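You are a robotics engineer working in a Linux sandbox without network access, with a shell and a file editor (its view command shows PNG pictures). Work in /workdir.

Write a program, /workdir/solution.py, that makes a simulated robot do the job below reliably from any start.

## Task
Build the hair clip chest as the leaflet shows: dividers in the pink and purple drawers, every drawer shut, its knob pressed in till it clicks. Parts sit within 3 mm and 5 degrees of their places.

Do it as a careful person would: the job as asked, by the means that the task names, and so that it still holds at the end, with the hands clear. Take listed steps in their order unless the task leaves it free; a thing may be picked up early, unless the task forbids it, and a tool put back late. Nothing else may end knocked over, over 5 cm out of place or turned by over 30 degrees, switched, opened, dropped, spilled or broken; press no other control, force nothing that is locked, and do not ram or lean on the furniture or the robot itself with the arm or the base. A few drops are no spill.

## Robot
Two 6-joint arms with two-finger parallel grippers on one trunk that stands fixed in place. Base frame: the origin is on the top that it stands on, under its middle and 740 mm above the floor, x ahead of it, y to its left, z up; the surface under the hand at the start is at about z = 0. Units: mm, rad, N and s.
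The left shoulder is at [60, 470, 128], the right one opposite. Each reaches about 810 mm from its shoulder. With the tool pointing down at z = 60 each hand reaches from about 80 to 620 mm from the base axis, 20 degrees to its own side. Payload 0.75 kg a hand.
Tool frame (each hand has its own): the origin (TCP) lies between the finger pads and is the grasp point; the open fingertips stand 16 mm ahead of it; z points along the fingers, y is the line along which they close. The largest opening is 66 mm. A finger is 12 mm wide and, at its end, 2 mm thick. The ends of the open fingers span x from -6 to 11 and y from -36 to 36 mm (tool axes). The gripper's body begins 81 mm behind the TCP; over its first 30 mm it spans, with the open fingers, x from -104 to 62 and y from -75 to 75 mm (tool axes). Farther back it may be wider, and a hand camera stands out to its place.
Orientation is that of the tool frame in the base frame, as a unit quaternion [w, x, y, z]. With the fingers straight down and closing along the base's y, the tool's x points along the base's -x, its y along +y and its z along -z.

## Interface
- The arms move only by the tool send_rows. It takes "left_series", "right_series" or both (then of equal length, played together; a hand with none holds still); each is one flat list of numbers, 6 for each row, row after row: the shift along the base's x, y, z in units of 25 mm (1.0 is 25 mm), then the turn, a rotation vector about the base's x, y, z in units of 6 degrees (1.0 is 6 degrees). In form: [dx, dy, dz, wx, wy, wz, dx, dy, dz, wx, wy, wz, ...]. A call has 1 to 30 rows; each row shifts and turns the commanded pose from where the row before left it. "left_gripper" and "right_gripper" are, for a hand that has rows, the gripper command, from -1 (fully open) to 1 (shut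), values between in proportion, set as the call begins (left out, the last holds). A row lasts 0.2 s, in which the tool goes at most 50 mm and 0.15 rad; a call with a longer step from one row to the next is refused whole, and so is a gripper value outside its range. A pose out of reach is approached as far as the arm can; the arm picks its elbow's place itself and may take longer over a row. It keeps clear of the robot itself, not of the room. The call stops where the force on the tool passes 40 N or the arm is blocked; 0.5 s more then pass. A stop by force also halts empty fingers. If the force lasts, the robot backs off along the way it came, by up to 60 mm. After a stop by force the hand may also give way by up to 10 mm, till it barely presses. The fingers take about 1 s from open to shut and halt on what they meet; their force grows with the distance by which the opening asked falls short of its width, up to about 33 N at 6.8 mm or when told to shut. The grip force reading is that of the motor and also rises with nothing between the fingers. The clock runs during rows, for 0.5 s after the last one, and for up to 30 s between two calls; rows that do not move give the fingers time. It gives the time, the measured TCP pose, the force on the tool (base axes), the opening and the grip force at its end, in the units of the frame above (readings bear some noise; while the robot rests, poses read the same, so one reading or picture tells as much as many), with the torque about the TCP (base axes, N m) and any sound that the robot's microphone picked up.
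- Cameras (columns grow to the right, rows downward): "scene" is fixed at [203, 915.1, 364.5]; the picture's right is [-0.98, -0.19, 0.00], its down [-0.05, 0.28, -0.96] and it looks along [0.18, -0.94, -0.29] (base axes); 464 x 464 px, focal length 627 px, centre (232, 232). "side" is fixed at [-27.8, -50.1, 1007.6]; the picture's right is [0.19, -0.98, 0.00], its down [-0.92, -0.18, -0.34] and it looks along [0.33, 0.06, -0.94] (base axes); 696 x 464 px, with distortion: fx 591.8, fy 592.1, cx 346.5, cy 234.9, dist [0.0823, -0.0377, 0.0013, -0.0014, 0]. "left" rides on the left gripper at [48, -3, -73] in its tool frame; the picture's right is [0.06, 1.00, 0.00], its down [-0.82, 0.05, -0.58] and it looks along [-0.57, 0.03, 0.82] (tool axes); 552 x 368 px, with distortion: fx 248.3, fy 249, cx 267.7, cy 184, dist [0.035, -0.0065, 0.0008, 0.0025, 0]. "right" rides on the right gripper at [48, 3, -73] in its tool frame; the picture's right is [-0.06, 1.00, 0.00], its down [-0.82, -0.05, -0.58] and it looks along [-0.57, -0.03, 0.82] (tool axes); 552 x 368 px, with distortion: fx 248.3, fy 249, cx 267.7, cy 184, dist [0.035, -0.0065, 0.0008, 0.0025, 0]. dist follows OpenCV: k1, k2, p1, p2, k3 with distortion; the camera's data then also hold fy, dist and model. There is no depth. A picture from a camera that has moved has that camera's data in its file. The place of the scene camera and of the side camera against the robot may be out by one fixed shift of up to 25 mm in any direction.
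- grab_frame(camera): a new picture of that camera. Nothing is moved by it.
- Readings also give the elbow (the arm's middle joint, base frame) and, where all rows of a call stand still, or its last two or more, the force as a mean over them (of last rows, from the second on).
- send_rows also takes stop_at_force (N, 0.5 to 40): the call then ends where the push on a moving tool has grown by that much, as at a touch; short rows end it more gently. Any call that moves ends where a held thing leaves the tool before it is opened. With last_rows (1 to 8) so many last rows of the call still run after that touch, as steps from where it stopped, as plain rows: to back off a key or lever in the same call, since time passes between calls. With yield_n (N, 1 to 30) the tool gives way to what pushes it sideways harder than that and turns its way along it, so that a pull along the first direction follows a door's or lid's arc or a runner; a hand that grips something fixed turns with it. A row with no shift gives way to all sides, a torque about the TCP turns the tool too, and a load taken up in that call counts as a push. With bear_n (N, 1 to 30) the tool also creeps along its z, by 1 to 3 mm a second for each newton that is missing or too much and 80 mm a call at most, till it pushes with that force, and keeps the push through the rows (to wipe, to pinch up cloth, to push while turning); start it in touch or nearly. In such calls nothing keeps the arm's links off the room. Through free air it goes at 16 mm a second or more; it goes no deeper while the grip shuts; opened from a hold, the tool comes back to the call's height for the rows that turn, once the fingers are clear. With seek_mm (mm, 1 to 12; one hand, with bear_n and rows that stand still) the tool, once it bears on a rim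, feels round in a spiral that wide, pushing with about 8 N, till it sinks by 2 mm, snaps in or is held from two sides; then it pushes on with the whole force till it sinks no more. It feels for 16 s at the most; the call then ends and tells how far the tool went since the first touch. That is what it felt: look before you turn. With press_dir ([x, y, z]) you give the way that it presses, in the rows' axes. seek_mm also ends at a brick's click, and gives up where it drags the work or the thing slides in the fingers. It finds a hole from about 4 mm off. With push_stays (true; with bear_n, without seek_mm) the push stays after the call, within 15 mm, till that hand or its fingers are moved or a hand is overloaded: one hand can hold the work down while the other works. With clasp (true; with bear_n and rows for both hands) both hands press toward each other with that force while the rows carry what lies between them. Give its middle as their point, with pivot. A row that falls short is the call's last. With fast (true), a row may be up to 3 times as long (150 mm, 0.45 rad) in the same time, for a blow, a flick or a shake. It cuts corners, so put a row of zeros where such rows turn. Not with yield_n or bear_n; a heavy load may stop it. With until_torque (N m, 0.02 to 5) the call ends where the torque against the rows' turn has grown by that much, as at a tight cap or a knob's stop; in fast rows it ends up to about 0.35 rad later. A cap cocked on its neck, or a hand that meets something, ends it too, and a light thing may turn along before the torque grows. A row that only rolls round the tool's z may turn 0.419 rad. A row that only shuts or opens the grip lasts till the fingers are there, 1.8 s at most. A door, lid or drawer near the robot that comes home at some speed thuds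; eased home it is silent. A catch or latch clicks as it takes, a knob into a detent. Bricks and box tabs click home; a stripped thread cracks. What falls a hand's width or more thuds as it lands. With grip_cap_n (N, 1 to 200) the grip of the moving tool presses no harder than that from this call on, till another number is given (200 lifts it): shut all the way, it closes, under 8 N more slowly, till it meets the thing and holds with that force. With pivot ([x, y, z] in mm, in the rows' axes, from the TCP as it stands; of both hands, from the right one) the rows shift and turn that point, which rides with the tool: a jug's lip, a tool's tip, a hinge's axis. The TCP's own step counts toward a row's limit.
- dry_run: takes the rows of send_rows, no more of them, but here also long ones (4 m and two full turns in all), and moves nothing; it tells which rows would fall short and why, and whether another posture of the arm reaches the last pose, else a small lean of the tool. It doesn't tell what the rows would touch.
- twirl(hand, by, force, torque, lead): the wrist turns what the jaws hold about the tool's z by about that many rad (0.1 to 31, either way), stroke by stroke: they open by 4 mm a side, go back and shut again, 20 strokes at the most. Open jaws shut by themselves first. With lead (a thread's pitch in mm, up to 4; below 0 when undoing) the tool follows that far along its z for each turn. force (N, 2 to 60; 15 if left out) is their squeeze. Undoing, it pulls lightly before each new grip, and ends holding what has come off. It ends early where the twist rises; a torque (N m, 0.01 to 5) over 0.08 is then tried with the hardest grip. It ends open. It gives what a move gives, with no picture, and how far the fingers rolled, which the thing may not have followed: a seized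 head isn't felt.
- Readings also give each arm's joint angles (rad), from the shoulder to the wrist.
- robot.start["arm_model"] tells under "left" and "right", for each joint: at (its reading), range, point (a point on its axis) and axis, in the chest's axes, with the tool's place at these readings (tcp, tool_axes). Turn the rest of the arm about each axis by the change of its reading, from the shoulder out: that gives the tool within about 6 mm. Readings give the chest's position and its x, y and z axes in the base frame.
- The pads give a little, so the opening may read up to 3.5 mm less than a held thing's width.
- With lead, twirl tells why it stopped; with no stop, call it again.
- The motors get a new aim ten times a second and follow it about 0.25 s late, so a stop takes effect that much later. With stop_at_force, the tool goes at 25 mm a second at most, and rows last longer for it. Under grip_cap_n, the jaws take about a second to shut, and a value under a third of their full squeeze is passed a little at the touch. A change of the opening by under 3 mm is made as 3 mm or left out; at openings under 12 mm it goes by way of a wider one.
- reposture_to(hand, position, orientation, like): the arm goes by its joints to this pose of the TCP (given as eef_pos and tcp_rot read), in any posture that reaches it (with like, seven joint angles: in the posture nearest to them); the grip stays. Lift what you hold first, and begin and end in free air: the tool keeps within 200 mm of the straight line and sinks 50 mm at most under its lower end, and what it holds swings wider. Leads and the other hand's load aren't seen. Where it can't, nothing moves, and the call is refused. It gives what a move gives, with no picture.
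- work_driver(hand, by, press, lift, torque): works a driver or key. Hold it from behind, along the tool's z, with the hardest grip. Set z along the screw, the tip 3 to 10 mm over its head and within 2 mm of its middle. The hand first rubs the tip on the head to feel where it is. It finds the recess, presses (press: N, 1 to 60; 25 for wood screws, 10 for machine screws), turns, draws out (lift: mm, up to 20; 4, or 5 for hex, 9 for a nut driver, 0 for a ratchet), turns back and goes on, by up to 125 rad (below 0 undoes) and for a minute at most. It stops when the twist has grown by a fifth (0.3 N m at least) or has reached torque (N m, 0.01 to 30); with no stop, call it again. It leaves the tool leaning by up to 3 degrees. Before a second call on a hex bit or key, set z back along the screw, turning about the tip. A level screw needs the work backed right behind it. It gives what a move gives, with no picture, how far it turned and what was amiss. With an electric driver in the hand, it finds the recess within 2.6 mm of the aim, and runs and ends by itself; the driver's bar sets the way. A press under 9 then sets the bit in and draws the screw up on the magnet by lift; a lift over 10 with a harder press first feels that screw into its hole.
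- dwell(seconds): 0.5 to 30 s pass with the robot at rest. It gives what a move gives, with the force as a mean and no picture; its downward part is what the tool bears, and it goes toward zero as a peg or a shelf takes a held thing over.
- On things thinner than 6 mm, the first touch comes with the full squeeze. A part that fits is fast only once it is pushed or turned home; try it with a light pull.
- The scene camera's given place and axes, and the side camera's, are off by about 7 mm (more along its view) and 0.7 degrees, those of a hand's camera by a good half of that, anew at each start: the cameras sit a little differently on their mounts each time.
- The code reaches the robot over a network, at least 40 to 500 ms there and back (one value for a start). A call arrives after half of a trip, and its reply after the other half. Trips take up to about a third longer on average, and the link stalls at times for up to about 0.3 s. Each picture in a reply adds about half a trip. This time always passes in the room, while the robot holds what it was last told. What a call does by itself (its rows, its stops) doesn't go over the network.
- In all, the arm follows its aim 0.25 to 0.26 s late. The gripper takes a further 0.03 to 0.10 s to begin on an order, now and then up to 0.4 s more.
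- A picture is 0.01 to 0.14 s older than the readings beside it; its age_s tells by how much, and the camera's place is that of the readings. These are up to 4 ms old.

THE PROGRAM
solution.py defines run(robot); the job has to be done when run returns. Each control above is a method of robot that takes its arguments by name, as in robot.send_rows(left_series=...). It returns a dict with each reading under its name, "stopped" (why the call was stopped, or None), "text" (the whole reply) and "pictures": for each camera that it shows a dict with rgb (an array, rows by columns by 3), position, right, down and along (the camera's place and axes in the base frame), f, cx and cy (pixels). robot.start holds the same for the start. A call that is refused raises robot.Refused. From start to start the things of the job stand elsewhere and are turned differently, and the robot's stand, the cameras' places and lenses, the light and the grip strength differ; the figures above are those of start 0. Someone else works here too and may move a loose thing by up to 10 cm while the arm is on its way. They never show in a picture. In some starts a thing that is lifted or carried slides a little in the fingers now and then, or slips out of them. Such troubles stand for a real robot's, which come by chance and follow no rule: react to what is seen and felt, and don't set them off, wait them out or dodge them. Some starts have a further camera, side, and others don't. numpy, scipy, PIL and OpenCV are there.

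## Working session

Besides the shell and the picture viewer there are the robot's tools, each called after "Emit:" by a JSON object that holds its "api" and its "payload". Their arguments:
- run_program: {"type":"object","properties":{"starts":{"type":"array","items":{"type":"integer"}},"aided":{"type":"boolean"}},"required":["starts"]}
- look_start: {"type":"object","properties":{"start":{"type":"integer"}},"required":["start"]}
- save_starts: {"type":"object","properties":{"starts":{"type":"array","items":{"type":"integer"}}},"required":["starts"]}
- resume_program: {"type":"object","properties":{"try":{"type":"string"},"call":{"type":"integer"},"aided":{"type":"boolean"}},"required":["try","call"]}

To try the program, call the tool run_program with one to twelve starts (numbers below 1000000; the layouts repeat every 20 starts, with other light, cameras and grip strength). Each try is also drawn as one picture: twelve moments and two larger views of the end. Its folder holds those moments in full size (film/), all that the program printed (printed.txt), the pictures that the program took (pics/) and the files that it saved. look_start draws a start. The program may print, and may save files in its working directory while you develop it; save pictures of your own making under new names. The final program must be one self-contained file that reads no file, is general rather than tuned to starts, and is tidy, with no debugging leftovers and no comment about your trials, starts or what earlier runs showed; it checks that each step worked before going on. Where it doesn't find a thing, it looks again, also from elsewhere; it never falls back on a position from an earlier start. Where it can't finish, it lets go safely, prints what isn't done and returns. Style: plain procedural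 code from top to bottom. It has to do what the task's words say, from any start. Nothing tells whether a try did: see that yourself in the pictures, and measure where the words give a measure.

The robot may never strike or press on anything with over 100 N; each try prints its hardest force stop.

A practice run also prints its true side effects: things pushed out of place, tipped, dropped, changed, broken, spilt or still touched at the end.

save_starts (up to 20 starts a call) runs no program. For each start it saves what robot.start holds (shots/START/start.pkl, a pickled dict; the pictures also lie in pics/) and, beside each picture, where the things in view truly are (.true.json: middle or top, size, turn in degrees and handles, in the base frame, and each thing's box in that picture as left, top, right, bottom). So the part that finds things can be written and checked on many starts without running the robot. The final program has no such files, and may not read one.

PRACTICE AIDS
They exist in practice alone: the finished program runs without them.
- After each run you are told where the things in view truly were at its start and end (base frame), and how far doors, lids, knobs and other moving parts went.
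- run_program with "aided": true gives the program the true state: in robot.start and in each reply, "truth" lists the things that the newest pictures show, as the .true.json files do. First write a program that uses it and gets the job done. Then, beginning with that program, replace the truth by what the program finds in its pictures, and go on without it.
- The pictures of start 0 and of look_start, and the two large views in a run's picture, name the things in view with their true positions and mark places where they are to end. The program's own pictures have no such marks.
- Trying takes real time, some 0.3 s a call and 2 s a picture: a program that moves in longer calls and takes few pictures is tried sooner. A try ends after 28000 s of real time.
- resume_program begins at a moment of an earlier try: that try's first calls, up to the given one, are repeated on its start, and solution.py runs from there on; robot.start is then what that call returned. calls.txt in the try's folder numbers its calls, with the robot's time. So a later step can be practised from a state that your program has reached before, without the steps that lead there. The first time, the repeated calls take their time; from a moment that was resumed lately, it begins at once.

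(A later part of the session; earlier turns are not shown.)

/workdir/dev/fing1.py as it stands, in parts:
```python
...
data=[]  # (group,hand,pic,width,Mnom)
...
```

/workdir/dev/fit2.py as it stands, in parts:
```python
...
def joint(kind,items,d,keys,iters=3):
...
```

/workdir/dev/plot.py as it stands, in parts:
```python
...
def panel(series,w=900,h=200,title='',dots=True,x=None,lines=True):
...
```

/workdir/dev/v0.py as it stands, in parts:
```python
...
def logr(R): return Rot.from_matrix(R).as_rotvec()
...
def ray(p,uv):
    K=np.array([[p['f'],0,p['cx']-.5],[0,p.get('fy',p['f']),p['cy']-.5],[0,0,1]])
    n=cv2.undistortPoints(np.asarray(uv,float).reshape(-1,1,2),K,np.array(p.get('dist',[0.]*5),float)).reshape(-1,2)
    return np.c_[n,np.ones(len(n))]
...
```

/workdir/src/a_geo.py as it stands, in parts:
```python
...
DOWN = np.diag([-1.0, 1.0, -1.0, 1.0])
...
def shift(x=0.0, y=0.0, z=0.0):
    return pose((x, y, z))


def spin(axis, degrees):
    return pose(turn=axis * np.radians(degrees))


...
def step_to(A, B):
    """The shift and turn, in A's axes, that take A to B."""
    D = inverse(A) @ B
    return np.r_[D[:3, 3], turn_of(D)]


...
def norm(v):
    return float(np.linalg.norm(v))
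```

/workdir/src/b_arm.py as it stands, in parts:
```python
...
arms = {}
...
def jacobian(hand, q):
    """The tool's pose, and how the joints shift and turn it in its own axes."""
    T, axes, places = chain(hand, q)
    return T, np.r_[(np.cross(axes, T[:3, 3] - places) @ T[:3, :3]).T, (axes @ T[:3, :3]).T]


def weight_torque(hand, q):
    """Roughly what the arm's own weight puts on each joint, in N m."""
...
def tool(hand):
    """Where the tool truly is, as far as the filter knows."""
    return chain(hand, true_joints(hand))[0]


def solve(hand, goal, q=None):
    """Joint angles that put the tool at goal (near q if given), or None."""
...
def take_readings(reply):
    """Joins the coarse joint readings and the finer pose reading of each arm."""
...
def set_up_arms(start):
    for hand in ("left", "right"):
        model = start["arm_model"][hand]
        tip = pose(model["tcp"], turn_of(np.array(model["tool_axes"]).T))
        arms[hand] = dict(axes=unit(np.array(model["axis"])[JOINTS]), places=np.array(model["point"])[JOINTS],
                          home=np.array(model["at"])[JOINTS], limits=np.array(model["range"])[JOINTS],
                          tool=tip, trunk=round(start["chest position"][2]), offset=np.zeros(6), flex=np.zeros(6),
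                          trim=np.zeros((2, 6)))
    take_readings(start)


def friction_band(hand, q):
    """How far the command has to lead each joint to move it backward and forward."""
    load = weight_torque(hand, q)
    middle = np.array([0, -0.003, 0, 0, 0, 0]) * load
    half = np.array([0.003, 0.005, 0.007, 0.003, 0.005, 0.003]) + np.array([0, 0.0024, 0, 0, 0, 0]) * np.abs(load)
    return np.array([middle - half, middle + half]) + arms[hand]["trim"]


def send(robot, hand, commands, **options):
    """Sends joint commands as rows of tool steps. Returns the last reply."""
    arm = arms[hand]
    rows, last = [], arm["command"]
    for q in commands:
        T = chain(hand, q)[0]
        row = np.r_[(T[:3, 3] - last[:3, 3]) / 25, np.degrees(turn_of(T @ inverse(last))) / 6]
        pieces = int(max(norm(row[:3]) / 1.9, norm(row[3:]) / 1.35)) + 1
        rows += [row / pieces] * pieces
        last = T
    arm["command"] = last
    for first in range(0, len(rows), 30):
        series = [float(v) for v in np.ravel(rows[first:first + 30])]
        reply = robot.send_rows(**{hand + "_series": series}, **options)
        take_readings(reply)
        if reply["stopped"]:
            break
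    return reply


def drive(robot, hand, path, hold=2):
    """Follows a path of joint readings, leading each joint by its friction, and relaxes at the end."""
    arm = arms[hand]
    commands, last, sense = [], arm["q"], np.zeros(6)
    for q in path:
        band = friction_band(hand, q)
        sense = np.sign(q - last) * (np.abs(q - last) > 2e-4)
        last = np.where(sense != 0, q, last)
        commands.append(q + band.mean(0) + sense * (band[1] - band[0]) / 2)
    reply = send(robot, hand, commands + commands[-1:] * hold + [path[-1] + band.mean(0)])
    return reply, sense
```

View /workdir/v/a.png

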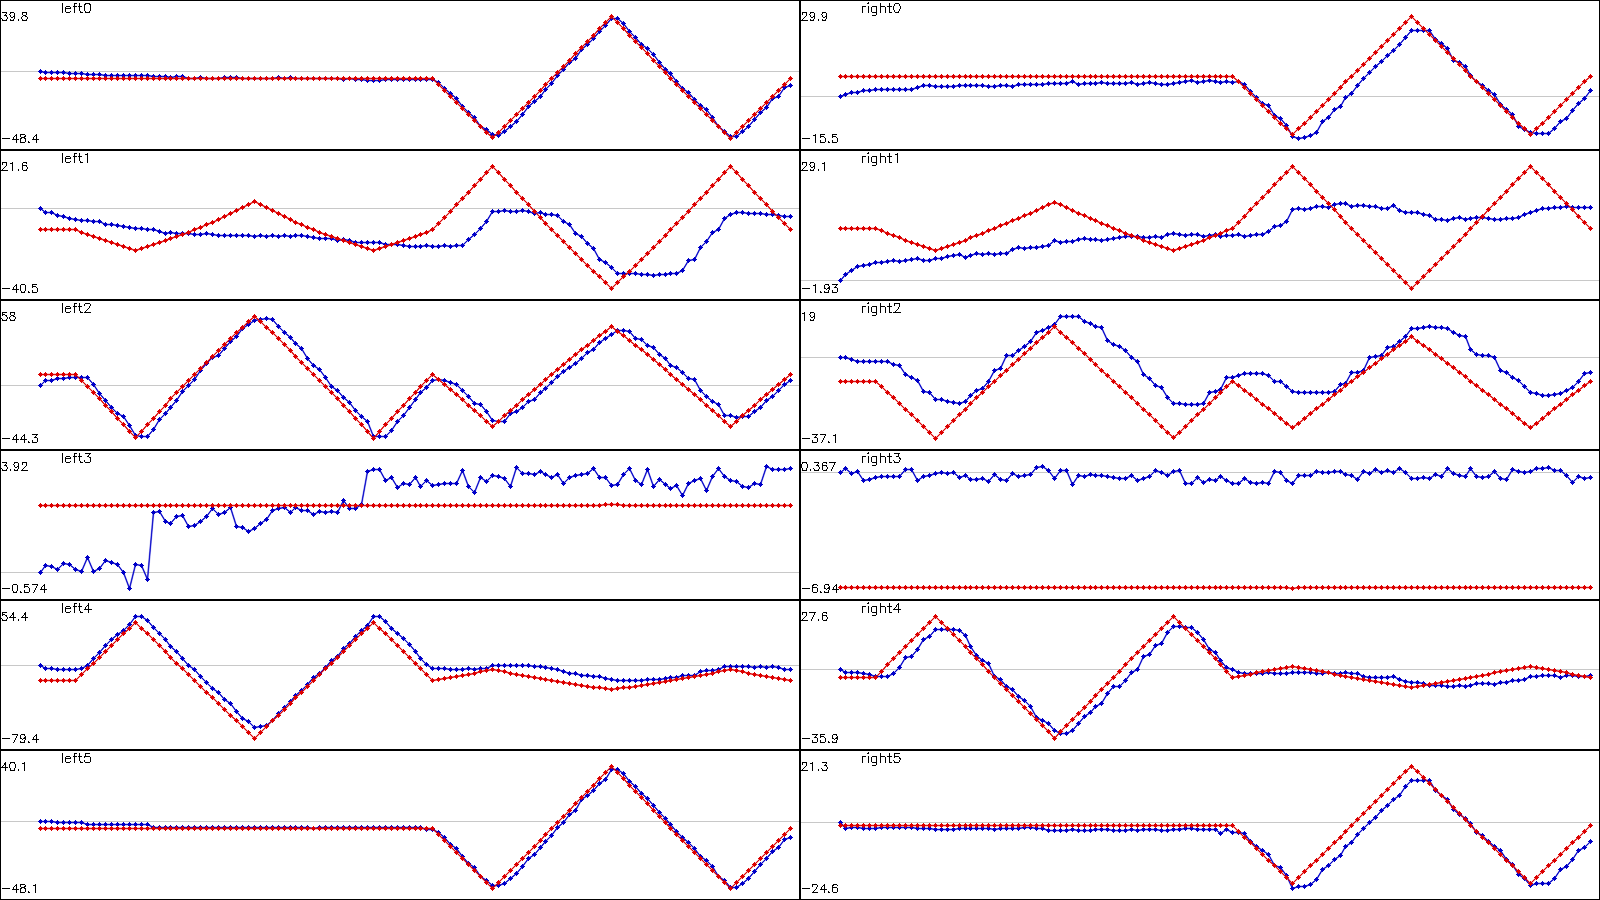

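```bash
cd /workdir; cat > dev/t_move2.py <<'E'
import pickle,time
def run(robot):
    s=robot.start;set_up_arms(s);h='left';arm=arms[h]
    np.set_printoptions(precision=1,suppress=True,linewidth=200,floatmode='fixed',sign=' ')
    T=shift(300,150,160)@spin(Z,10)@DOWN;x,y,z,w=Rotation.from_matrix(T[:3,:3]).as_quat()
    take_readings(robot.reposture_to(hand=h,position=list(T[:3,3]),orientation=[w,x,y,z],like=s[h+'_joint angles']));arm['command']=T
    g=solve(h,T);c=np.array([0,-.015,-.006,0,0,0]);e=np.eye(6)
    f=open('out.txt','w')
    def test(name,seqs,**kw):
        Q=[]
        for k in range(7):
            for sg in(1,-1):
                for seq in seqs: send(robot,h,[g+c+d*sg for d in seq],**kw)
                Q.append((arm['q']-g)*1e3)
        Q=np.array(Q[2:]);print('%-14s'%name,'amp',(Q[::2].mean(0)-Q[1::2].mean(0))/2,'mid',Q.mean(0),'sd',np.sqrt((Q[::2].var(0)+Q[1::2].var(0))/2*1.2),file=f,flush=True)
    A=np.array([.013,.027,.018,.013,.015,.013]);B=np.array([.005,.019,.010,.005,.007,.005])
    test('1row',[[A]])
    test('1row+2hold',[[A]*3])
    test('1row+8hold',[[A]*9])
    test('4rows',[[A*a for a in(-.5,0,.5,1)]])
    test('12rows',[[A*a for a in np.linspace(-1,1,13)[1:]]])
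    test('2calls',[[A*.8],[A]])
    test('1row,0call',[[A],[A]])
    test('small',[[B]])
    test('small relax',[[B,B*.3]])
    test('j5 1row',[[A*e[5]]])
    test('j05 1row',[[A*(e[5]+e[0])]])
    test('big',[[A*a*5 for a in(-.5,0,.5,1)]])
E
cat src/a_geo.py src/b_arm.py dev/t_move2.py > solution.py
```

```text
(no output)
```

Emit:
{"api": "run_program", "payload": {"starts": [3]}}

```text
start 3: the program ran to its end; ended at 282 s after 197 calls; force stops 0; side effects: none; picture: runs/010_start3/film.png
truly, at the start (base frame, mm): clip chest base middle [403.0, 19.0, 32.0], turned -83.0 degrees; chest tier middle [307.0, 385.0, 27.0], turned -90.0 degrees; chest tier middle [439.0, 385.0, 27.0], turned -90.0 degrees; chest top middle [454.0, 228.0, 22.0], turned -90.0 degrees; purple chest drawer middle [426.0, -240.0, 21.0], turned -95.0 degrees; white drawer divider middle [366.0, 283.0, 19.0], turned 0.0 degrees; purple chest drawer middle [314.0, -144.0, 21.0], turned -95.0 degrees; white drawer divider middle [366.0, 248.0, 19.0], turned 0.0 degrees; green chest drawer middle [299.0, -315.0, 21.0], turned -95.0 degrees; green chest drawer middle [434.0, -154.0, 21.0], turned -95.0 degrees; pink chest drawer middle [307.0, -230.0, 21.0], turned -95.0 degrees; white drawer divider middle [366.0, 213.0, 19.0], turned 0.0 degrees; pink chest drawer middle [419.0, -326.0, 21.0], turned -95.0 degrees; white drawer divider middle [366.0, 178.0, 19.0], turned 0.0 degrees; drawer knob middle [275.0, 270.0, 16.0], turned 90.0 degrees; drawer knob middle [275.0, 230.0, 16.0], turned 90.0 degrees
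truly, at the end (base frame, mm): clip chest base middle [403.0, 19.0, 32.0], turned -83.0 degrees; chest tier middle [307.0, 385.0, 27.0], turned -90.0 degrees; chest tier middle [439.0, 385.0, 27.0], turned -90.0 degrees; chest top middle [454.0, 228.0, 22.0], turned -90.0 degrees; purple chest drawer middle [426.0, -240.0, 21.0], turned -95.0 degrees; white drawer divider middle [366.0, 283.0, 19.0], turned 0.0 degrees; purple chest drawer middle [314.0, -144.0, 21.0], turned -95.0 degrees; white drawer divider middle [366.0, 248.0, 19.0], turned 0.0 degrees; green chest drawer middle [299.0, -315.0, 21.0], turned -95.0 degrees; green chest drawer middle [434.0, -154.0, 21.0], turned -95.0 degrees; pink chest drawer middle [307.0, -230.0, 21.0], turned -95.0 degrees; white drawer divider middle [366.0, 213.0, 19.0], turned 0.0 degrees; pink chest drawer middle [419.0, -326.0, 21.0], turned -95.0 degrees; white drawer divider middle [366.0, 178.0, 19.0], turned 0.0 degrees; drawer knob middle [275.0, 270.0, 16.0], turned 90.0 degrees; drawer knob middle [275.0, 230.0, 16.0], turned 90.0 degrees
```

```bash
cd /workdir; cat runs/010_start3/out.txt
```

```text
1row           amp [  9.0   8.2  11.5  11.2   8.3   7.1] mid [-0.2  4.7 -1.0 -1.0  0.7  1.1] sd [ 1.6  1.3  2.5  2.8  3.1  2.3]
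1row+2hold     amp [ 10.8   9.9  13.4  10.5   9.9   8.8] mid [ 1.7  2.6  0.9 -0.6  0.9  0.8] sd [ 1.7  2.3  3.0  2.3  2.8  2.3]
1row+8hold     amp [ 10.5  11.2  14.4  11.6  11.0  12.6] mid [ 0.9  2.2 -0.3 -0.8  0.9  1.2] sd [ 1.8  2.0  2.4  1.5  2.6  2.8]
4rows          amp [ 10.9   9.4  12.9  10.4   9.7  12.4] mid [ 0.3  3.3  0.9 -1.1 -0.0  0.3] sd [ 1.3  1.5  2.3  2.1  1.6  2.0]
12rows         amp [  9.8   9.6  13.1  11.4  10.2   9.4] mid [ 0.1  4.3  0.4 -1.2 -0.7  0.1] sd [ 0.5  1.5  1.6  1.0  1.5  2.2]
2calls         amp [  9.7   9.4  13.8  11.6  10.3  10.7] mid [ 1.2  5.4 -2.6  0.6  2.4  0.8] sd [ 0.9  2.0  2.2  1.4  1.8  2.8]
1row,0call     amp [ 10.6   9.8  14.1  11.3  10.2  10.4] mid [ 1.7  5.6 -4.1  0.3  2.6  1.1] sd [ 1.8  1.3  2.4  2.5  2.3  3.1]
small          amp [ 2.0  1.6  4.1  3.2  2.0  2.5] mid [ 1.7  5.3 -3.2  1.2  5.3 -0.7] sd [ 0.8  1.7  2.4  0.8  1.8  2.9]
small relax    amp [ 1.2  0.2  1.5  1.3  2.1  0.9] mid [ 0.4  5.0 -5.6  0.8  5.6  1.1] sd [ 1.1  0.6  2.9  1.5  2.5  1.8]
j5 1row        amp [-0.0  0.1 -0.1  0.0 -0.0  9.6] mid [ 0.2  4.6 -9.4  0.5  5.7 -0.1] sd [ 0.7  0.4  0.7  0.4  0.3  2.4]
j05 1row       amp [ 9.6  0.4 -0.5 -0.0  0.3  9.6] mid [ 1.6  4.2 -8.1 -0.3  6.7  1.7] sd [ 0.7  0.3  0.6  0.2  0.5  0.6]
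big            amp [  61.7  118.0   82.9   62.4   69.1   61.6] mid [ 0.2  3.5 -3.9  0.6  4.2 -1.6] sd [ 1.0  1.9  3.1  1.5  3.3  1.7]
```

```bash
cd /workdir; python3 - <<'E'
s=open('dev/t_move2.py').read()
s=s[:s.index("    test('1row',")]+'''    W=A*(e[5]+e[0])
    test('pure',[[W]])
    for a in(1e-5,3e-4,1e-3,3e-3): test('rot %g'%a,[[W+a*e[5]]])
    test('out-back',[[W*.2+.01*e[5],W*.4,W]])
    test('rot then pure',[[.004*e[5],W+.004*e[5]]])
    test('pure 4rows',[[W*a for a in(-.5,0,.5,1)]])
    test('pure hold',[[W]*4])
    V=np.array([0,.027,-.027,0,0,0]);V2=np.array([0,0,.018,0,-.018,0]);V3=np.array([0,.027,0,0,-.027,0])
    test('pure j1j2',[[V]]);test('pure j2j4',[[V2]]);test('pure j1j4',[[V3]])
    test('pure all',[[V3+W-V2*3]])
    test('j0',[[A*e[0]]])
    Q=[]
    for k in range(40):
        send(robot,h,[g+c+e[5]*.002*k]);Q.append((arm['q']-g)[5]*1e3-2*k)
    print(np.array(Q),file=f,flush=True)
'''
open('dev/t_move2.py','w').write(s)
E
cat src/a_geo.py src/b_arm.py dev/t_move2.py > solution.py
```

```text
(no output)
```

Emit:
{"api": "run_program", "payload": {"starts": [3]}}

```text
start 3: the program ran to its end; ended at 256 s after 237 calls; force stops 0; side effects: none; picture: runs/011_start3/film.png
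truly, at the start (base frame, mm): clip chest base middle [403.0, 19.0, 32.0], turned -83.0 degrees; chest tier middle [307.0, 385.0, 27.0], turned -90.0 degrees; chest tier middle [439.0, 385.0, 27.0], turned -90.0 degrees; chest top middle [454.0, 228.0, 22.0], turned -90.0 degrees; purple chest drawer middle [426.0, -240.0, 21.0], turned -95.0 degrees; white drawer divider middle [366.0, 283.0, 19.0], turned 0.0 degrees; purple chest drawer middle [314.0, -144.0, 21.0], turned -95.0 degrees; white drawer divider middle [366.0, 248.0, 19.0], turned 0.0 degrees; green chest drawer middle [299.0, -315.0, 21.0], turned -95.0 degrees; green chest drawer middle [434.0, -154.0, 21.0], turned -95.0 degrees; pink chest drawer middle [307.0, -230.0, 21.0], turned -95.0 degrees; white drawer divider middle [366.0, 213.0, 19.0], turned 0.0 degrees; pink chest drawer middle [419.0, -326.0, 21.0], turned -95.0 degrees; white drawer divider middle [366.0, 178.0, 19.0], turned 0.0 degrees; drawer knob middle [275.0, 270.0, 16.0], turned 90.0 degrees; drawer knob middle [275.0, 230.0, 16.0], turned 90.0 degrees
truly, at the end (base frame, mm): clip chest base middle [403.0, 19.0, 32.0], turned -83.0 degrees; chest tier middle [307.0, 385.0, 27.0], turned -90.0 degrees; chest tier middle [439.0, 385.0, 27.0], turned -90.0 degrees; chest top middle [454.0, 228.0, 22.0], turned -90.0 degrees; purple chest drawer middle [426.0, -240.0, 21.0], turned -95.0 degrees; white drawer divider middle [366.0, 283.0, 19.0], turned 0.0 degrees; purple chest drawer middle [314.0, -144.0, 21.0], turned -95.0 degrees; white drawer divider middle [366.0, 248.0, 19.0], turned 0.0 degrees; green chest drawer middle [299.0, -315.0, 21.0], turned -95.0 degrees; green chest drawer middle [434.0, -154.0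, 21.0], turned -95.0 degrees; pink chest drawer middle [307.0, -230.0, 21.0], turned -95.0 degrees; white drawer divider middle [366.0, 213.0, 19.0], turned 0.0 degrees; pink chest drawer middle [419.0, -326.0, 21.0], turned -95.0 degrees; white drawer divider middle [366.0, 178.0, 19.0], turned 0.0 degrees; drawer knob middle [275.0, 270.0, 16.0], turned 90.0 degrees; drawer knob middle [275.0, 230.0, 16.0], turned 90.0 degrees
```

```bash
cd /workdir; cat runs/011_start3/out.txt
```

```text
pure           amp [ 9.7  0.7 -0.8  0.1  0.1 10.4] mid [ 1.2 14.5 -1.1 -0.9  1.6  0.2] sd [ 0.7  1.4  0.8  0.3  1.1  0.8]
rot 1e-05      amp [ 9.6  0.7 -0.7  0.2  0.5 10.0] mid [ 2.2  9.8  1.0 -1.1 -0.4  1.4] sd [ 0.4  1.2  0.6  0.2  0.5  0.5]
rot 0.0003     amp [ 9.0  0.3 -0.5  0.4  0.2  9.7] mid [ 1.6  6.5  1.1 -2.1 -0.9  0.7] sd [ 1.0  0.4  0.9  0.4  0.6  1.0]
rot 0.001      amp [ 9.7  0.5 -0.6  0.1  0.2 10.1] mid [ 1.4  4.3  1.6 -2.7 -0.9  0.5] sd [ 0.7  0.6  0.3  0.2  0.2  0.9]
rot 0.003      amp [ 9.6  0.7 -0.9  0.0  0.7 10.0] mid [ 1.5  2.8 -0.0 -2.6 -0.0  0.4] sd [ 0.7  0.3  0.5  0.3  0.4  0.8]
out-back       amp [ 9.3  0.3 -0.4  0.3 -0.2 11.0] mid [ 1.5  1.7 -0.2 -1.8 -0.1  3.1] sd [ 1.5  0.3  0.9  0.6  1.4  2.0]
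rot then pure  amp [ 9.6  0.2 -0.2  0.0 -0.1 13.8] mid [ 2.8  1.7 -2.6 -2.4 -0.2  2.7] sd [ 0.7  0.3  0.4  0.1  0.7  0.8]
pure 4rows     amp [10.0  0.1 -0.3  0.1 -0.0 10.1] mid [ 3.6  1.5 -3.0 -3.1  0.6 -0.4] sd [ 0.9  0.2  0.5  0.3  0.3  0.9]
pure hold      amp [10.1  0.2 -0.5  0.1  0.4 10.2] mid [ 3.9  1.7 -3.2 -3.7  1.5  0.0] sd [ 0.9  0.2  0.6  0.4  0.7  1.0]
pure j1j2      amp [ -0.4   8.6 -17.5  -0.0  -0.2  -0.2] mid [ 1.2  5.3 -1.4  1.1  0.9  0.4] sd [ 0.2  1.2  1.6  0.3  0.3  0.1]
pure j2j4      amp [  0.0   0.3   9.4  -0.0 -12.5   0.0] mid [ 1.1 -4.1 -3.6  0.9  1.5  0.4] sd [ 0.1  0.7  1.2  0.2  0.6  0.0]
pure j1j4      amp [ -0.1   9.1  -0.3  -0.0 -20.4  -0.0] mid [ 1.0  6.1 -6.0  0.8  0.6  0.4] sd [ 0.2  1.3  2.3  0.3  1.8  0.1]
pure all       amp [  8.9   8.0 -42.0   0.4  20.5   9.4] mid [ 1.6  6.6 -1.9  0.2 -0.3  1.5] sd [ 0.8  0.8  1.4  0.4  1.2  0.9]
j0             amp [ 9.4  0.2 -0.3  0.1  0.2  1.1] mid [ 3.1 -3.5  0.7 -0.8 -1.6  4.0] sd [ 0.8  0.4  0.6  0.4  0.4  1.3]
[ 2.1  0.4 -1.5 -3.5  2.6  0.6 -1.4 -3.3  2.0  0.3 -1.7 -3.7 -0.4 -2.4 -4.5 -6.5 -3.8 -5.8 -0.5 -0.5 -2.5 -4.5  0.3 -1.7 -3.5 -5.5 -0.3 -2.3 -4.3 -0.1 -1.5 -3.5 -5.5 -0.8 -2.7 -4.7 -2.1 -3.5 -2.0
 -4.0]
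```

```bash
cd /workdir; cat > dev/an5.py <<'E'
import pickle,sys
exec(open('/workdir/src/a_geo.py').read()+open('/workdir/src/b_arm.py').read())
np.set_printoptions(precision=2,suppress=True,linewidth=200)
for run in ['008_start3','008_start7']:
  L=pickle.load(open(f'runs/{run}/log.pkl','rb'));set_up_arms(pickle.load(open('shots/%s/start.pkl'%run.split('start')[1],'rb')))
  for h in arms:
    out=[];K=[]
    for j in range(6):
        S=[l for l in L if l['h']==h and l['sense'][j]!=0 and abs(l['q'][j]-l['q0'][j])>.003]
        lag=np.array([l['g'][j]+l['band'][int(l['sense'][j]>0),j]-l['q'][j] for l in S])*1e3;s=np.array([l['sense'][j] for l in S]);w=np.array([l['w'][j] for l in S])
        A=np.c_[np.ones(len(s)),s] if j!=1 else np.c_[np.ones(len(s)),s,w-5,s*(w-5)]
        x=np.linalg.lstsq(A,lag,rcond=None)[0];out.append('%s r%.1f'%(x.round(1),(A@x-lag).std()))
    print(run,h,' '.join(out))
print(weight_torque('left',arms['left']['q']))
E
python3 dev/an5.py
```

```text
008_start3 left [0.3 2.2] r1.3 [-14.7  14.6  -2.    1.5] r2.6 [-8.6  5.9] r4.2 [0.6 1.8] r1.9 [-1.   3.2] r3.1 [1.5 1.8] r2.2
008_start3 right [2.1 2.2] r1.4 [-18.   16.7  -3.2   1.3] r2.3 [-2.9  7.7] r3.3 [0.3 2.5] r2.7 [-2.1  3.6] r3.0 [2.8 2.1] r2.7
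008_start7 left [-1.5  1.8] r2.1 [-16.7  15.5  -3.7   1.4] r2.7 [-5.6  6.4] r4.9 [0.5 2. ] r2.0 [0.3 2.7] r3.6 [-0.4  1.3] r2.5
008_start7 right [0.4 2.6] r1.9 [-18.3  16.2  -2.8   1.7] r3.2 [-5.5  7.7] r5.3 [-0.9  2.3] r2.7 [-0.8  3.1] r3.5 [-0.   1.6] r2.7
[ 0.    8.18  3.59  0.06  0.02 -0.  ]
```

```bash
cd /workdir; cat >> dev/an5.py <<'E'
sys.path.insert(0,'dev');from plot import panel
ims=[]
for run,h in [('008_start3','left'),('008_start7','right')]:
    L=[l for l in pickle.load(open(f'runs/{run}/log.pkl','rb')) if l['h']==h];P=[]
    for j in range(6):
        ser=[];xs=[]
        for sg in(1,-1):
            I=[i for i,l in enumerate(L) if l['sense'][j]==sg and abs(l['q'][j]-l['q0'][j])>.002]
            ser.append(np.array([L[i]['g'][j]+L[i]['band'][int(sg>0),j]-L[i]['q'][j] for i in I])*1e3);xs.append(np.array(I))
        P.append(panel(ser,x=xs,w=800,h=150,title=h+str(j),lines=False))
    ims.append(np.vstack(P))
cv2.imwrite('v/a.png',np.hstack(ims))
E
python3 dev/an5.py >/dev/null
```

```text
(no output)
```

View /workdir/v/a.png

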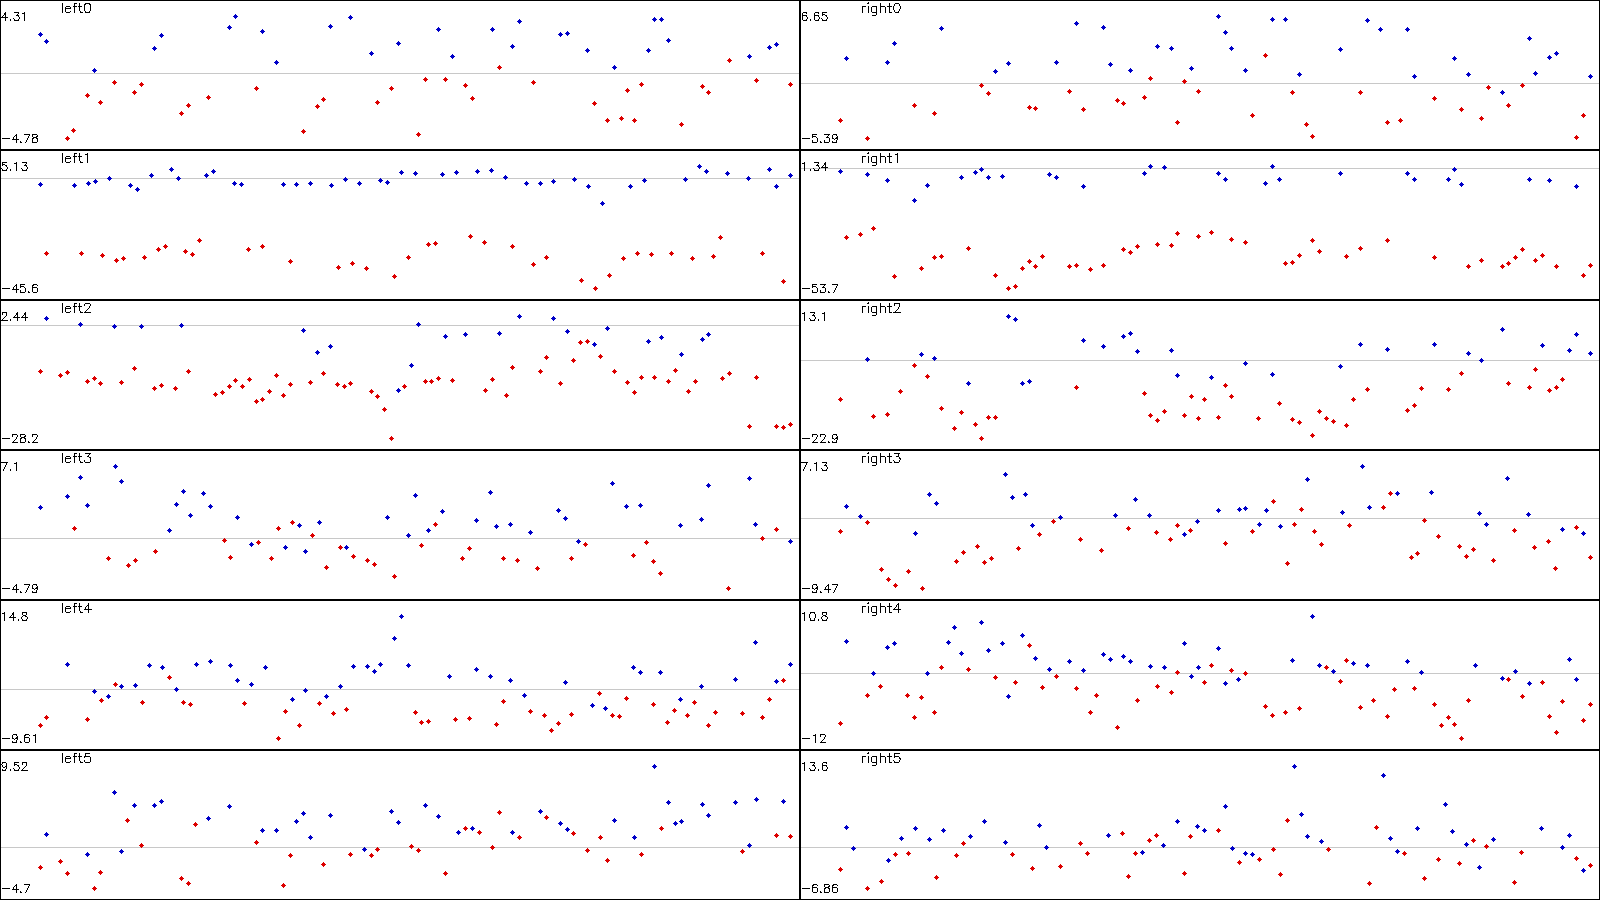

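```bash
cd /workdir; python3 - <<'E'
s=open('src/b_arm.py').read()
s=s[:s.index('def friction_band')]+'''def friction(hand, q):
    """The middle and the half width of the lead that the command needs to move each joint."""
    load = weight_torque(hand, q)[1]
    middle = np.array([0, -0.002 - 0.003 * load, -0.0055, 0, -0.001, 0]) + arms[hand]["trim"]
    return middle, np.array([0.0025, 0.0085 + 0.0015 * abs(load), 0.0075, 0.0025, 0.004, 0.0025])


'''+s[s.index('def send('):s.index('def drive(')]+'''def drive(robot, hand, path):
    """Follows a path of joint readings, leading each joint by its friction, and relaxes at the end."""
    arm = arms[hand]
    commands, last = [], arm["q"]
    for q in path:
        middle, half = friction(hand, q)
        sense = np.sign(q - last) * (np.abs(q - last) > 2e-4)
        last = np.where(sense != 0, q, last)
        commands.append(q + middle + sense * half)
    reply = send(robot, hand, commands + [commands[-1]] * 2 + [path[-1] + middle])
    if not reply["stopped"]:
        arm["trim"] += 0.6 * np.clip(path[-1] - arm["q"], -0.01, 0.01) * (sense != 0)
    return reply


def inch(robot, hand, miss):
    """Makes up a small miss (tool axes) with waist, elbow and wrist. The command only shifts, which it does exactly."""
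    arm = arms[hand]
    q, J = arm["q"], jacobian(hand, arm["q"])[1]
    moved, idle = [0, 2, 4], [1, 3, 5]
    step = np.zeros(6)
    step[moved] = np.linalg.solve(J[:3, moved].T @ J[:3, moved] + 900 * np.eye(3), J[:3, moved].T @ miss)
    sense = np.sign(step) * (np.abs(step) * np.linalg.norm(J[:3], axis=0) > 0.15)
    middle, half = friction(hand, q)
    now = solve(hand, arm["command"], q)
    commands = []
    for lead in (sense * half, sense * half, 0):
        change = q + step + middle + lead - now
        change[idle] = -np.linalg.solve(J[3:, idle].T @ J[3:, idle] + 0.01 * np.eye(3), J[3:, idle].T @ J[3:, moved] @ change[moved])
        commands.append(now + change)
    send(robot, hand, commands)
    arm["trim"] += 0.8 * np.clip(q + step - arm["q"], -0.006, 0.006) * (sense != 0)
'''
s=s.replace("trim=np.zeros((2, 6))","trim=np.zeros(6)")
open('src/b_arm.py','w').write(s)
E
cat > dev/t_move.py <<'E'
import pickle,time
def run(robot):
    s=robot.start;set_up_arms(s);log=[];f=open('out.txt','w')
    np.set_printoptions(precision=2,suppress=True,linewidth=200,floatmode='fixed',sign=' ')
    for h,sg in(('left',1),('right',-1)):
        T=shift(250,sg*300,220)@DOWN;x,y,z,w=Rotation.from_matrix(T[:3,:3]).as_quat()
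        take_readings(robot.reposture_to(hand=h,position=list(T[:3,3]),orientation=[w,x,y,z],like=s[h+'_joint angles']));arms[h]['command']=T
    rng=np.random.default_rng(2)
    for h,sg in(('left',1),('right',-1)):
      arm=arms[h];E={0:[],1:[]}
      for k in range(16):
        q=None
        while q is None or q[2]<.2 or abs(q[5])>2.5 or q[1]<-.15:
            G=shift(rng.uniform(200,440),sg*rng.uniform(0 if k%2 else 120,380),rng.uniform(150,200))@spin(Z,sg*rng.uniform(-90,30))@spin(Y,-rng.uniform(-10,45)*(k%2))@DOWN
            q=solve(h,G)
        n=int(np.abs(q-arm['q']).max()/.08)+3
        drive(robot,h,[arm['q']+(q-arm['q'])*a for a in np.linspace(0,1,n)[1:]])
        for mode in(0,1):
            G=shift(*rng.normal(0,8,2),-10)@G;q=solve(h,G,q);e=[]
            drive(robot,h,[arm['q']+(q-arm['q'])*a for a in(.33,.67,1)]);e.append(step_to(tool(h),G))
            for it in range(3):
                if mode: inch(robot,h,e[-1][:3])
                else: drive(robot,h,[q])
                e.append(step_to(tool(h),G))
            E[mode].append(e)
      for mode in(0,1): print(h,mode,'\n',np.sqrt((np.array(E[mode])**2).mean(0))*[1,1,1,1e3,1e3,1e3],file=f,flush=True)
      drive(robot,h,[arm['q']+(solve(h,shift(250,sg*300,220)@DOWN)-arm['q'])*a for a in np.linspace(0,1,20)[1:]])
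E
cat src/a_geo.py src/b_arm.py dev/t_move.py > solution.py
```

```text
(no output)
```

Emit:
{"api": "run_program", "payload": {"starts": [7]}}

```text
start 7: the program ran to its end; ended at 589 s after 294 calls; force stops 0; side effects: none; picture: runs/012_start7/film.png
truly, at the start (base frame, mm): clip chest base middle [382.0, 32.0, 32.0], turned -167.0 degrees; chest tier middle [307.0, 385.0, 27.0], turned -90.0 degrees; chest tier middle [439.0, 385.0, 27.0], turned -90.0 degrees; chest top middle [454.0, 228.0, 22.0], turned -90.0 degrees; purple chest drawer middle [421.0, -236.0, 21.0], turned -91.0 degrees; white drawer divider middle [366.0, 283.0, 19.0], turned 0.0 degrees; purple chest drawer middle [303.0, -148.0, 21.0], turned -91.0 degrees; white drawer divider middle [366.0, 248.0, 19.0], turned 0.0 degrees; green chest drawer middle [300.0, -320.0, 21.0], turned -91.0 degrees; green chest drawer middle [423.0, -150.0, 21.0], turned -91.0 degrees; pink chest drawer middle [301.0, -234.0, 21.0], turned -91.0 degrees; white drawer divider middle [366.0, 213.0, 19.0], turned 0.0 degrees; pink chest drawer middle [420.0, -322.0, 21.0], turned -91.0 degrees; white drawer divider middle [366.0, 178.0, 19.0], turned 0.0 degrees; drawer knob middle [275.0, 270.0, 16.0], turned 90.0 degrees; drawer knob middle [275.0, 230.0, 16.0], turned 90.0 degrees
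truly, at the end (base frame, mm): clip chest base middle [382.0, 32.0, 32.0], turned -167.0 degrees; chest tier middle [307.0, 385.0, 27.0], turned -90.0 degrees; chest tier middle [439.0, 385.0, 27.0], turned -90.0 degrees; chest top middle [454.0, 228.0, 22.0], turned -90.0 degrees; purple chest drawer middle [421.0, -236.0, 21.0], turned -91.0 degrees; white drawer divider middle [366.0, 283.0, 19.0], turned 0.0 degrees; purple chest drawer middle [303.0, -148.0, 21.0], turned -91.0 degrees; white drawer divider middle [366.0, 248.0, 19.0], turned 0.0 degrees; green chest drawer middle [300.0, -320.0, 21.0], turned -91.0 degrees; green chest drawer middle [423.0, -150.0, 21.0], turned -91.0 degrees; pink chest drawer middle [301.0, -234.0, 21.0], turned -91.0 degrees; white drawer divider middle [366.0, 213.0, 19.0], turned 0.0 degrees; pink chest drawer middle [420.0, -322.0, 21.0], turned -91.0 degrees; white drawer divider middle [366.0, 178.0, 19.0], turned 0.0 degrees; drawer knob middle [275.0, 270.0, 16.0], turned 90.0 degrees; drawer knob middle [275.0, 230.0, 16.0], turned 90.0 degrees
```

```bash
cd /workdir; cat runs/012_start7/out.txt
```

```text
left 0 
 [[ 0.99  0.83  1.16  2.82  2.87  3.07]
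 [ 0.78  0.93  0.88  2.51  2.39  1.92]
 [ 0.89  0.72  0.82  2.99  2.31  2.53]
 [ 0.86  0.43  0.88  1.69  2.86  1.85]]
left 1 
 [[ 0.63  0.81  0.98  1.71  2.69  2.57]
 [ 0.53  0.55  0.58  2.68  5.12  4.00]
 [ 0.48  0.39  0.70  3.20  4.75  4.39]
 [ 0.50  0.77  0.53  2.67  4.17  3.52]]
right 0 
 [[ 0.86  0.69  1.11  2.41  2.71  3.29]
 [ 0.68  0.70  1.13  3.44  3.31  3.15]
 [ 0.64  0.53  1.01  2.18  2.66  1.82]
 [ 0.73  0.63  0.72  1.71  2.45  2.22]]
right 1 
 [[ 0.96  0.63  0.76  2.21  3.15  3.04]
 [ 0.79  0.61  0.85  2.32  3.74  4.05]
 [ 0.52  0.64  0.70  3.56  4.41  3.27]
 [ 0.55  0.52  0.44  3.65  4.27  3.29]]
```

```bash
cd /workdir; cat > dev/col1.py <<'E'
from v0 import *
ims=[]
for k in range(0,20,2):
    s=pickle.load(open(f'shots/{k}/start.pkl','rb'));a=s['pictures']['left']['rgb'].astype(np.float32)
    L=np.log(cv2.GaussianBlur(a,(0,0),1)+6);u=L[...,0]-L[...,2];v=L[...,1]-(L[...,0]+L[...,2])/2
    H=np.histogram2d(v.ravel(),u.ravel(),bins=(184,276),range=((-.7,.7),(-.7,1.5)))[0]
    H=cv2.applyColorMap(np.clip(np.log1p(H)*35,0,255).astype(np.uint8)[::-1],cv2.COLORMAP_JET)
    for x in(0,.5,1): cv2.line(H,(int((x+.7)/2.2*276),0),(int((x+.7)/2.2*276),183),(255,255,255))
    cv2.line(H,(0,92),(275,92),(255,255,255))
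    U=cv2.applyColorMap(np.clip(u*200,0,255).astype(np.uint8),cv2.COLORMAP_JET)
    ims.append(np.hstack([cv2.resize(a[:,:,::-1].astype(np.uint8),(276,184),interpolation=cv2.INTER_AREA),cv2.resize(U,(276,184)),H]))
cv2.imwrite('v/a.jpg',np.vstack([np.hstack(ims[r*2:r*2+2]) for r in range(5)]))
E
python3 dev/col1.py
```

```text
(no output)
```

View /workdir/v/a.jpg

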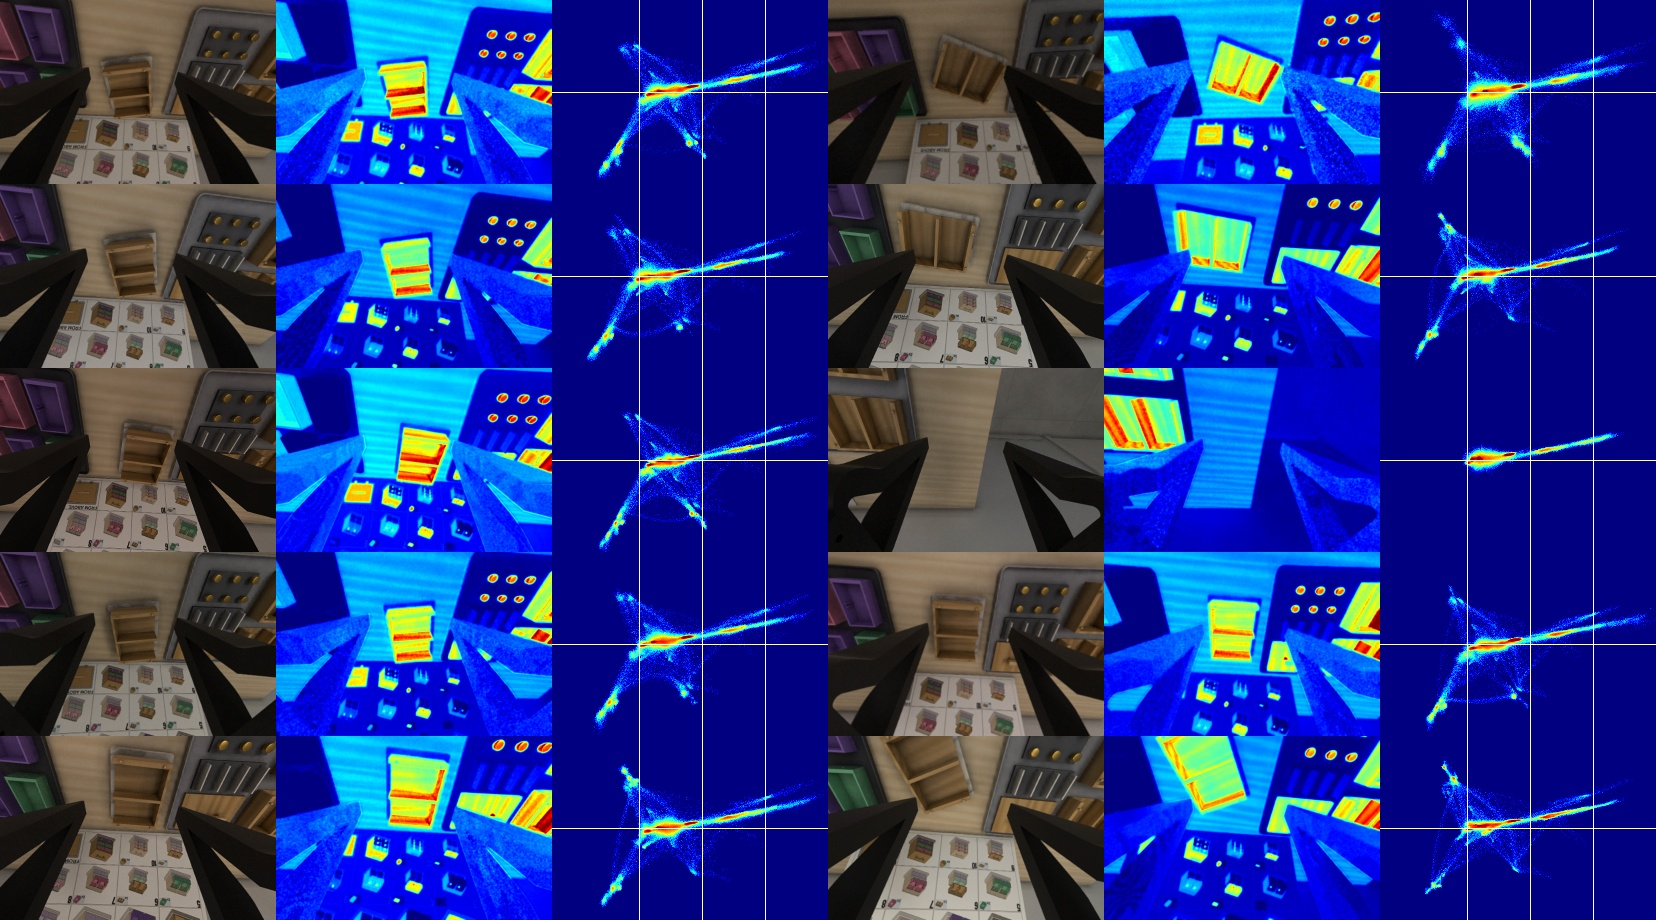

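```bash
cd /workdir; cat > dev/fing3.py <<'E'
from fing1 import *
S,X,MN=pickle.load(open('dev/fing2.pkl','rb'))
for d in data[:36]:
    if not 3<d[3]<20: continue
    C=step(MN[d[1]],X[d[0]]);g=cv2.GaussianBlur(d[2]['rgb'].max(2).astype(np.float32),(0,0),1)
    out=[]
    for u in(25,525):
        col=g[120:300,u];dark=col<.55*np.percentile(col,90);v=120+np.argmax(np.convolve(dark,np.ones(25),'valid')==25)
        r=C[:3,:3]@ray(d[2],[(u,v)])[0];o=C[:3,3]+[-1,0,1.4]
        out.append([v]+[(o+r*(z-o[2])/r[2])[0] for z in(-55,-50,-45,-40)])
    print(d[0],d[3],np.array(out).ravel().round(1))
for h in MN: print(h,(MN[h][:3,3]+[-1,0,1.4]),np.round(logr(MN[h][:3,:3]),4).tolist())
E
python3 dev/fing3.py
```

```text
006_start18left 15.9 [185.   32.9  29.   25.   21.1 212.   32.8  28.8  24.9  20.9]
006_start18right 17.0 [216.   32.5  28.3  24.1  20.  120.   41.1  38.8  36.5  34.2]
006_start18left 5.9 [182.   33.1  29.3  25.4  21.6 209.   33.   29.1  25.3  21.4]
006_start18right 5.9 [248.   27.   21.6  16.2  10.8 120.   41.1  38.8  36.5  34.2]
006_start11left 17.1 [207.   34.8  30.2  25.5  20.9 233.   34.5  29.7  25.   20.2]
006_start11right 17.1 [248.   35.2  29.8  24.4  19.  227.   35.4  30.1  24.8  19.5]
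006_start11left 5.9 [209.   34.6  29.9  25.2  20.5 259.   31.6  25.8  20.   14.1]
006_start11right 5.9 [120.   46.6  45.   43.4  41.7 258.   31.5  24.9  18.2  11.6]
006_start5left 17.0 [192.   30.2  26.1  22.   17.9 194.   32.4  28.9  25.3  21.8]
006_start5right 16.0 [230.   34.7  30.1  25.5  20.9 206.   34.8  30.2  25.6  21. ]
006_start5left 6.1 [120.   37.7  35.5  33.3  31.1 207.   30.8  26.9  22.9  19. ]
006_start5right 6.1 [235.   34.3  29.5  24.7  19.9 210.   34.4  29.7  25.   20.2]
left [ 46.57  -2.38 -71.7 ] [-0.49, -0.4608, 1.4601]
right [ 46.74   2.74 -71.89] [-0.4691, -0.4974, 1.5749]
```

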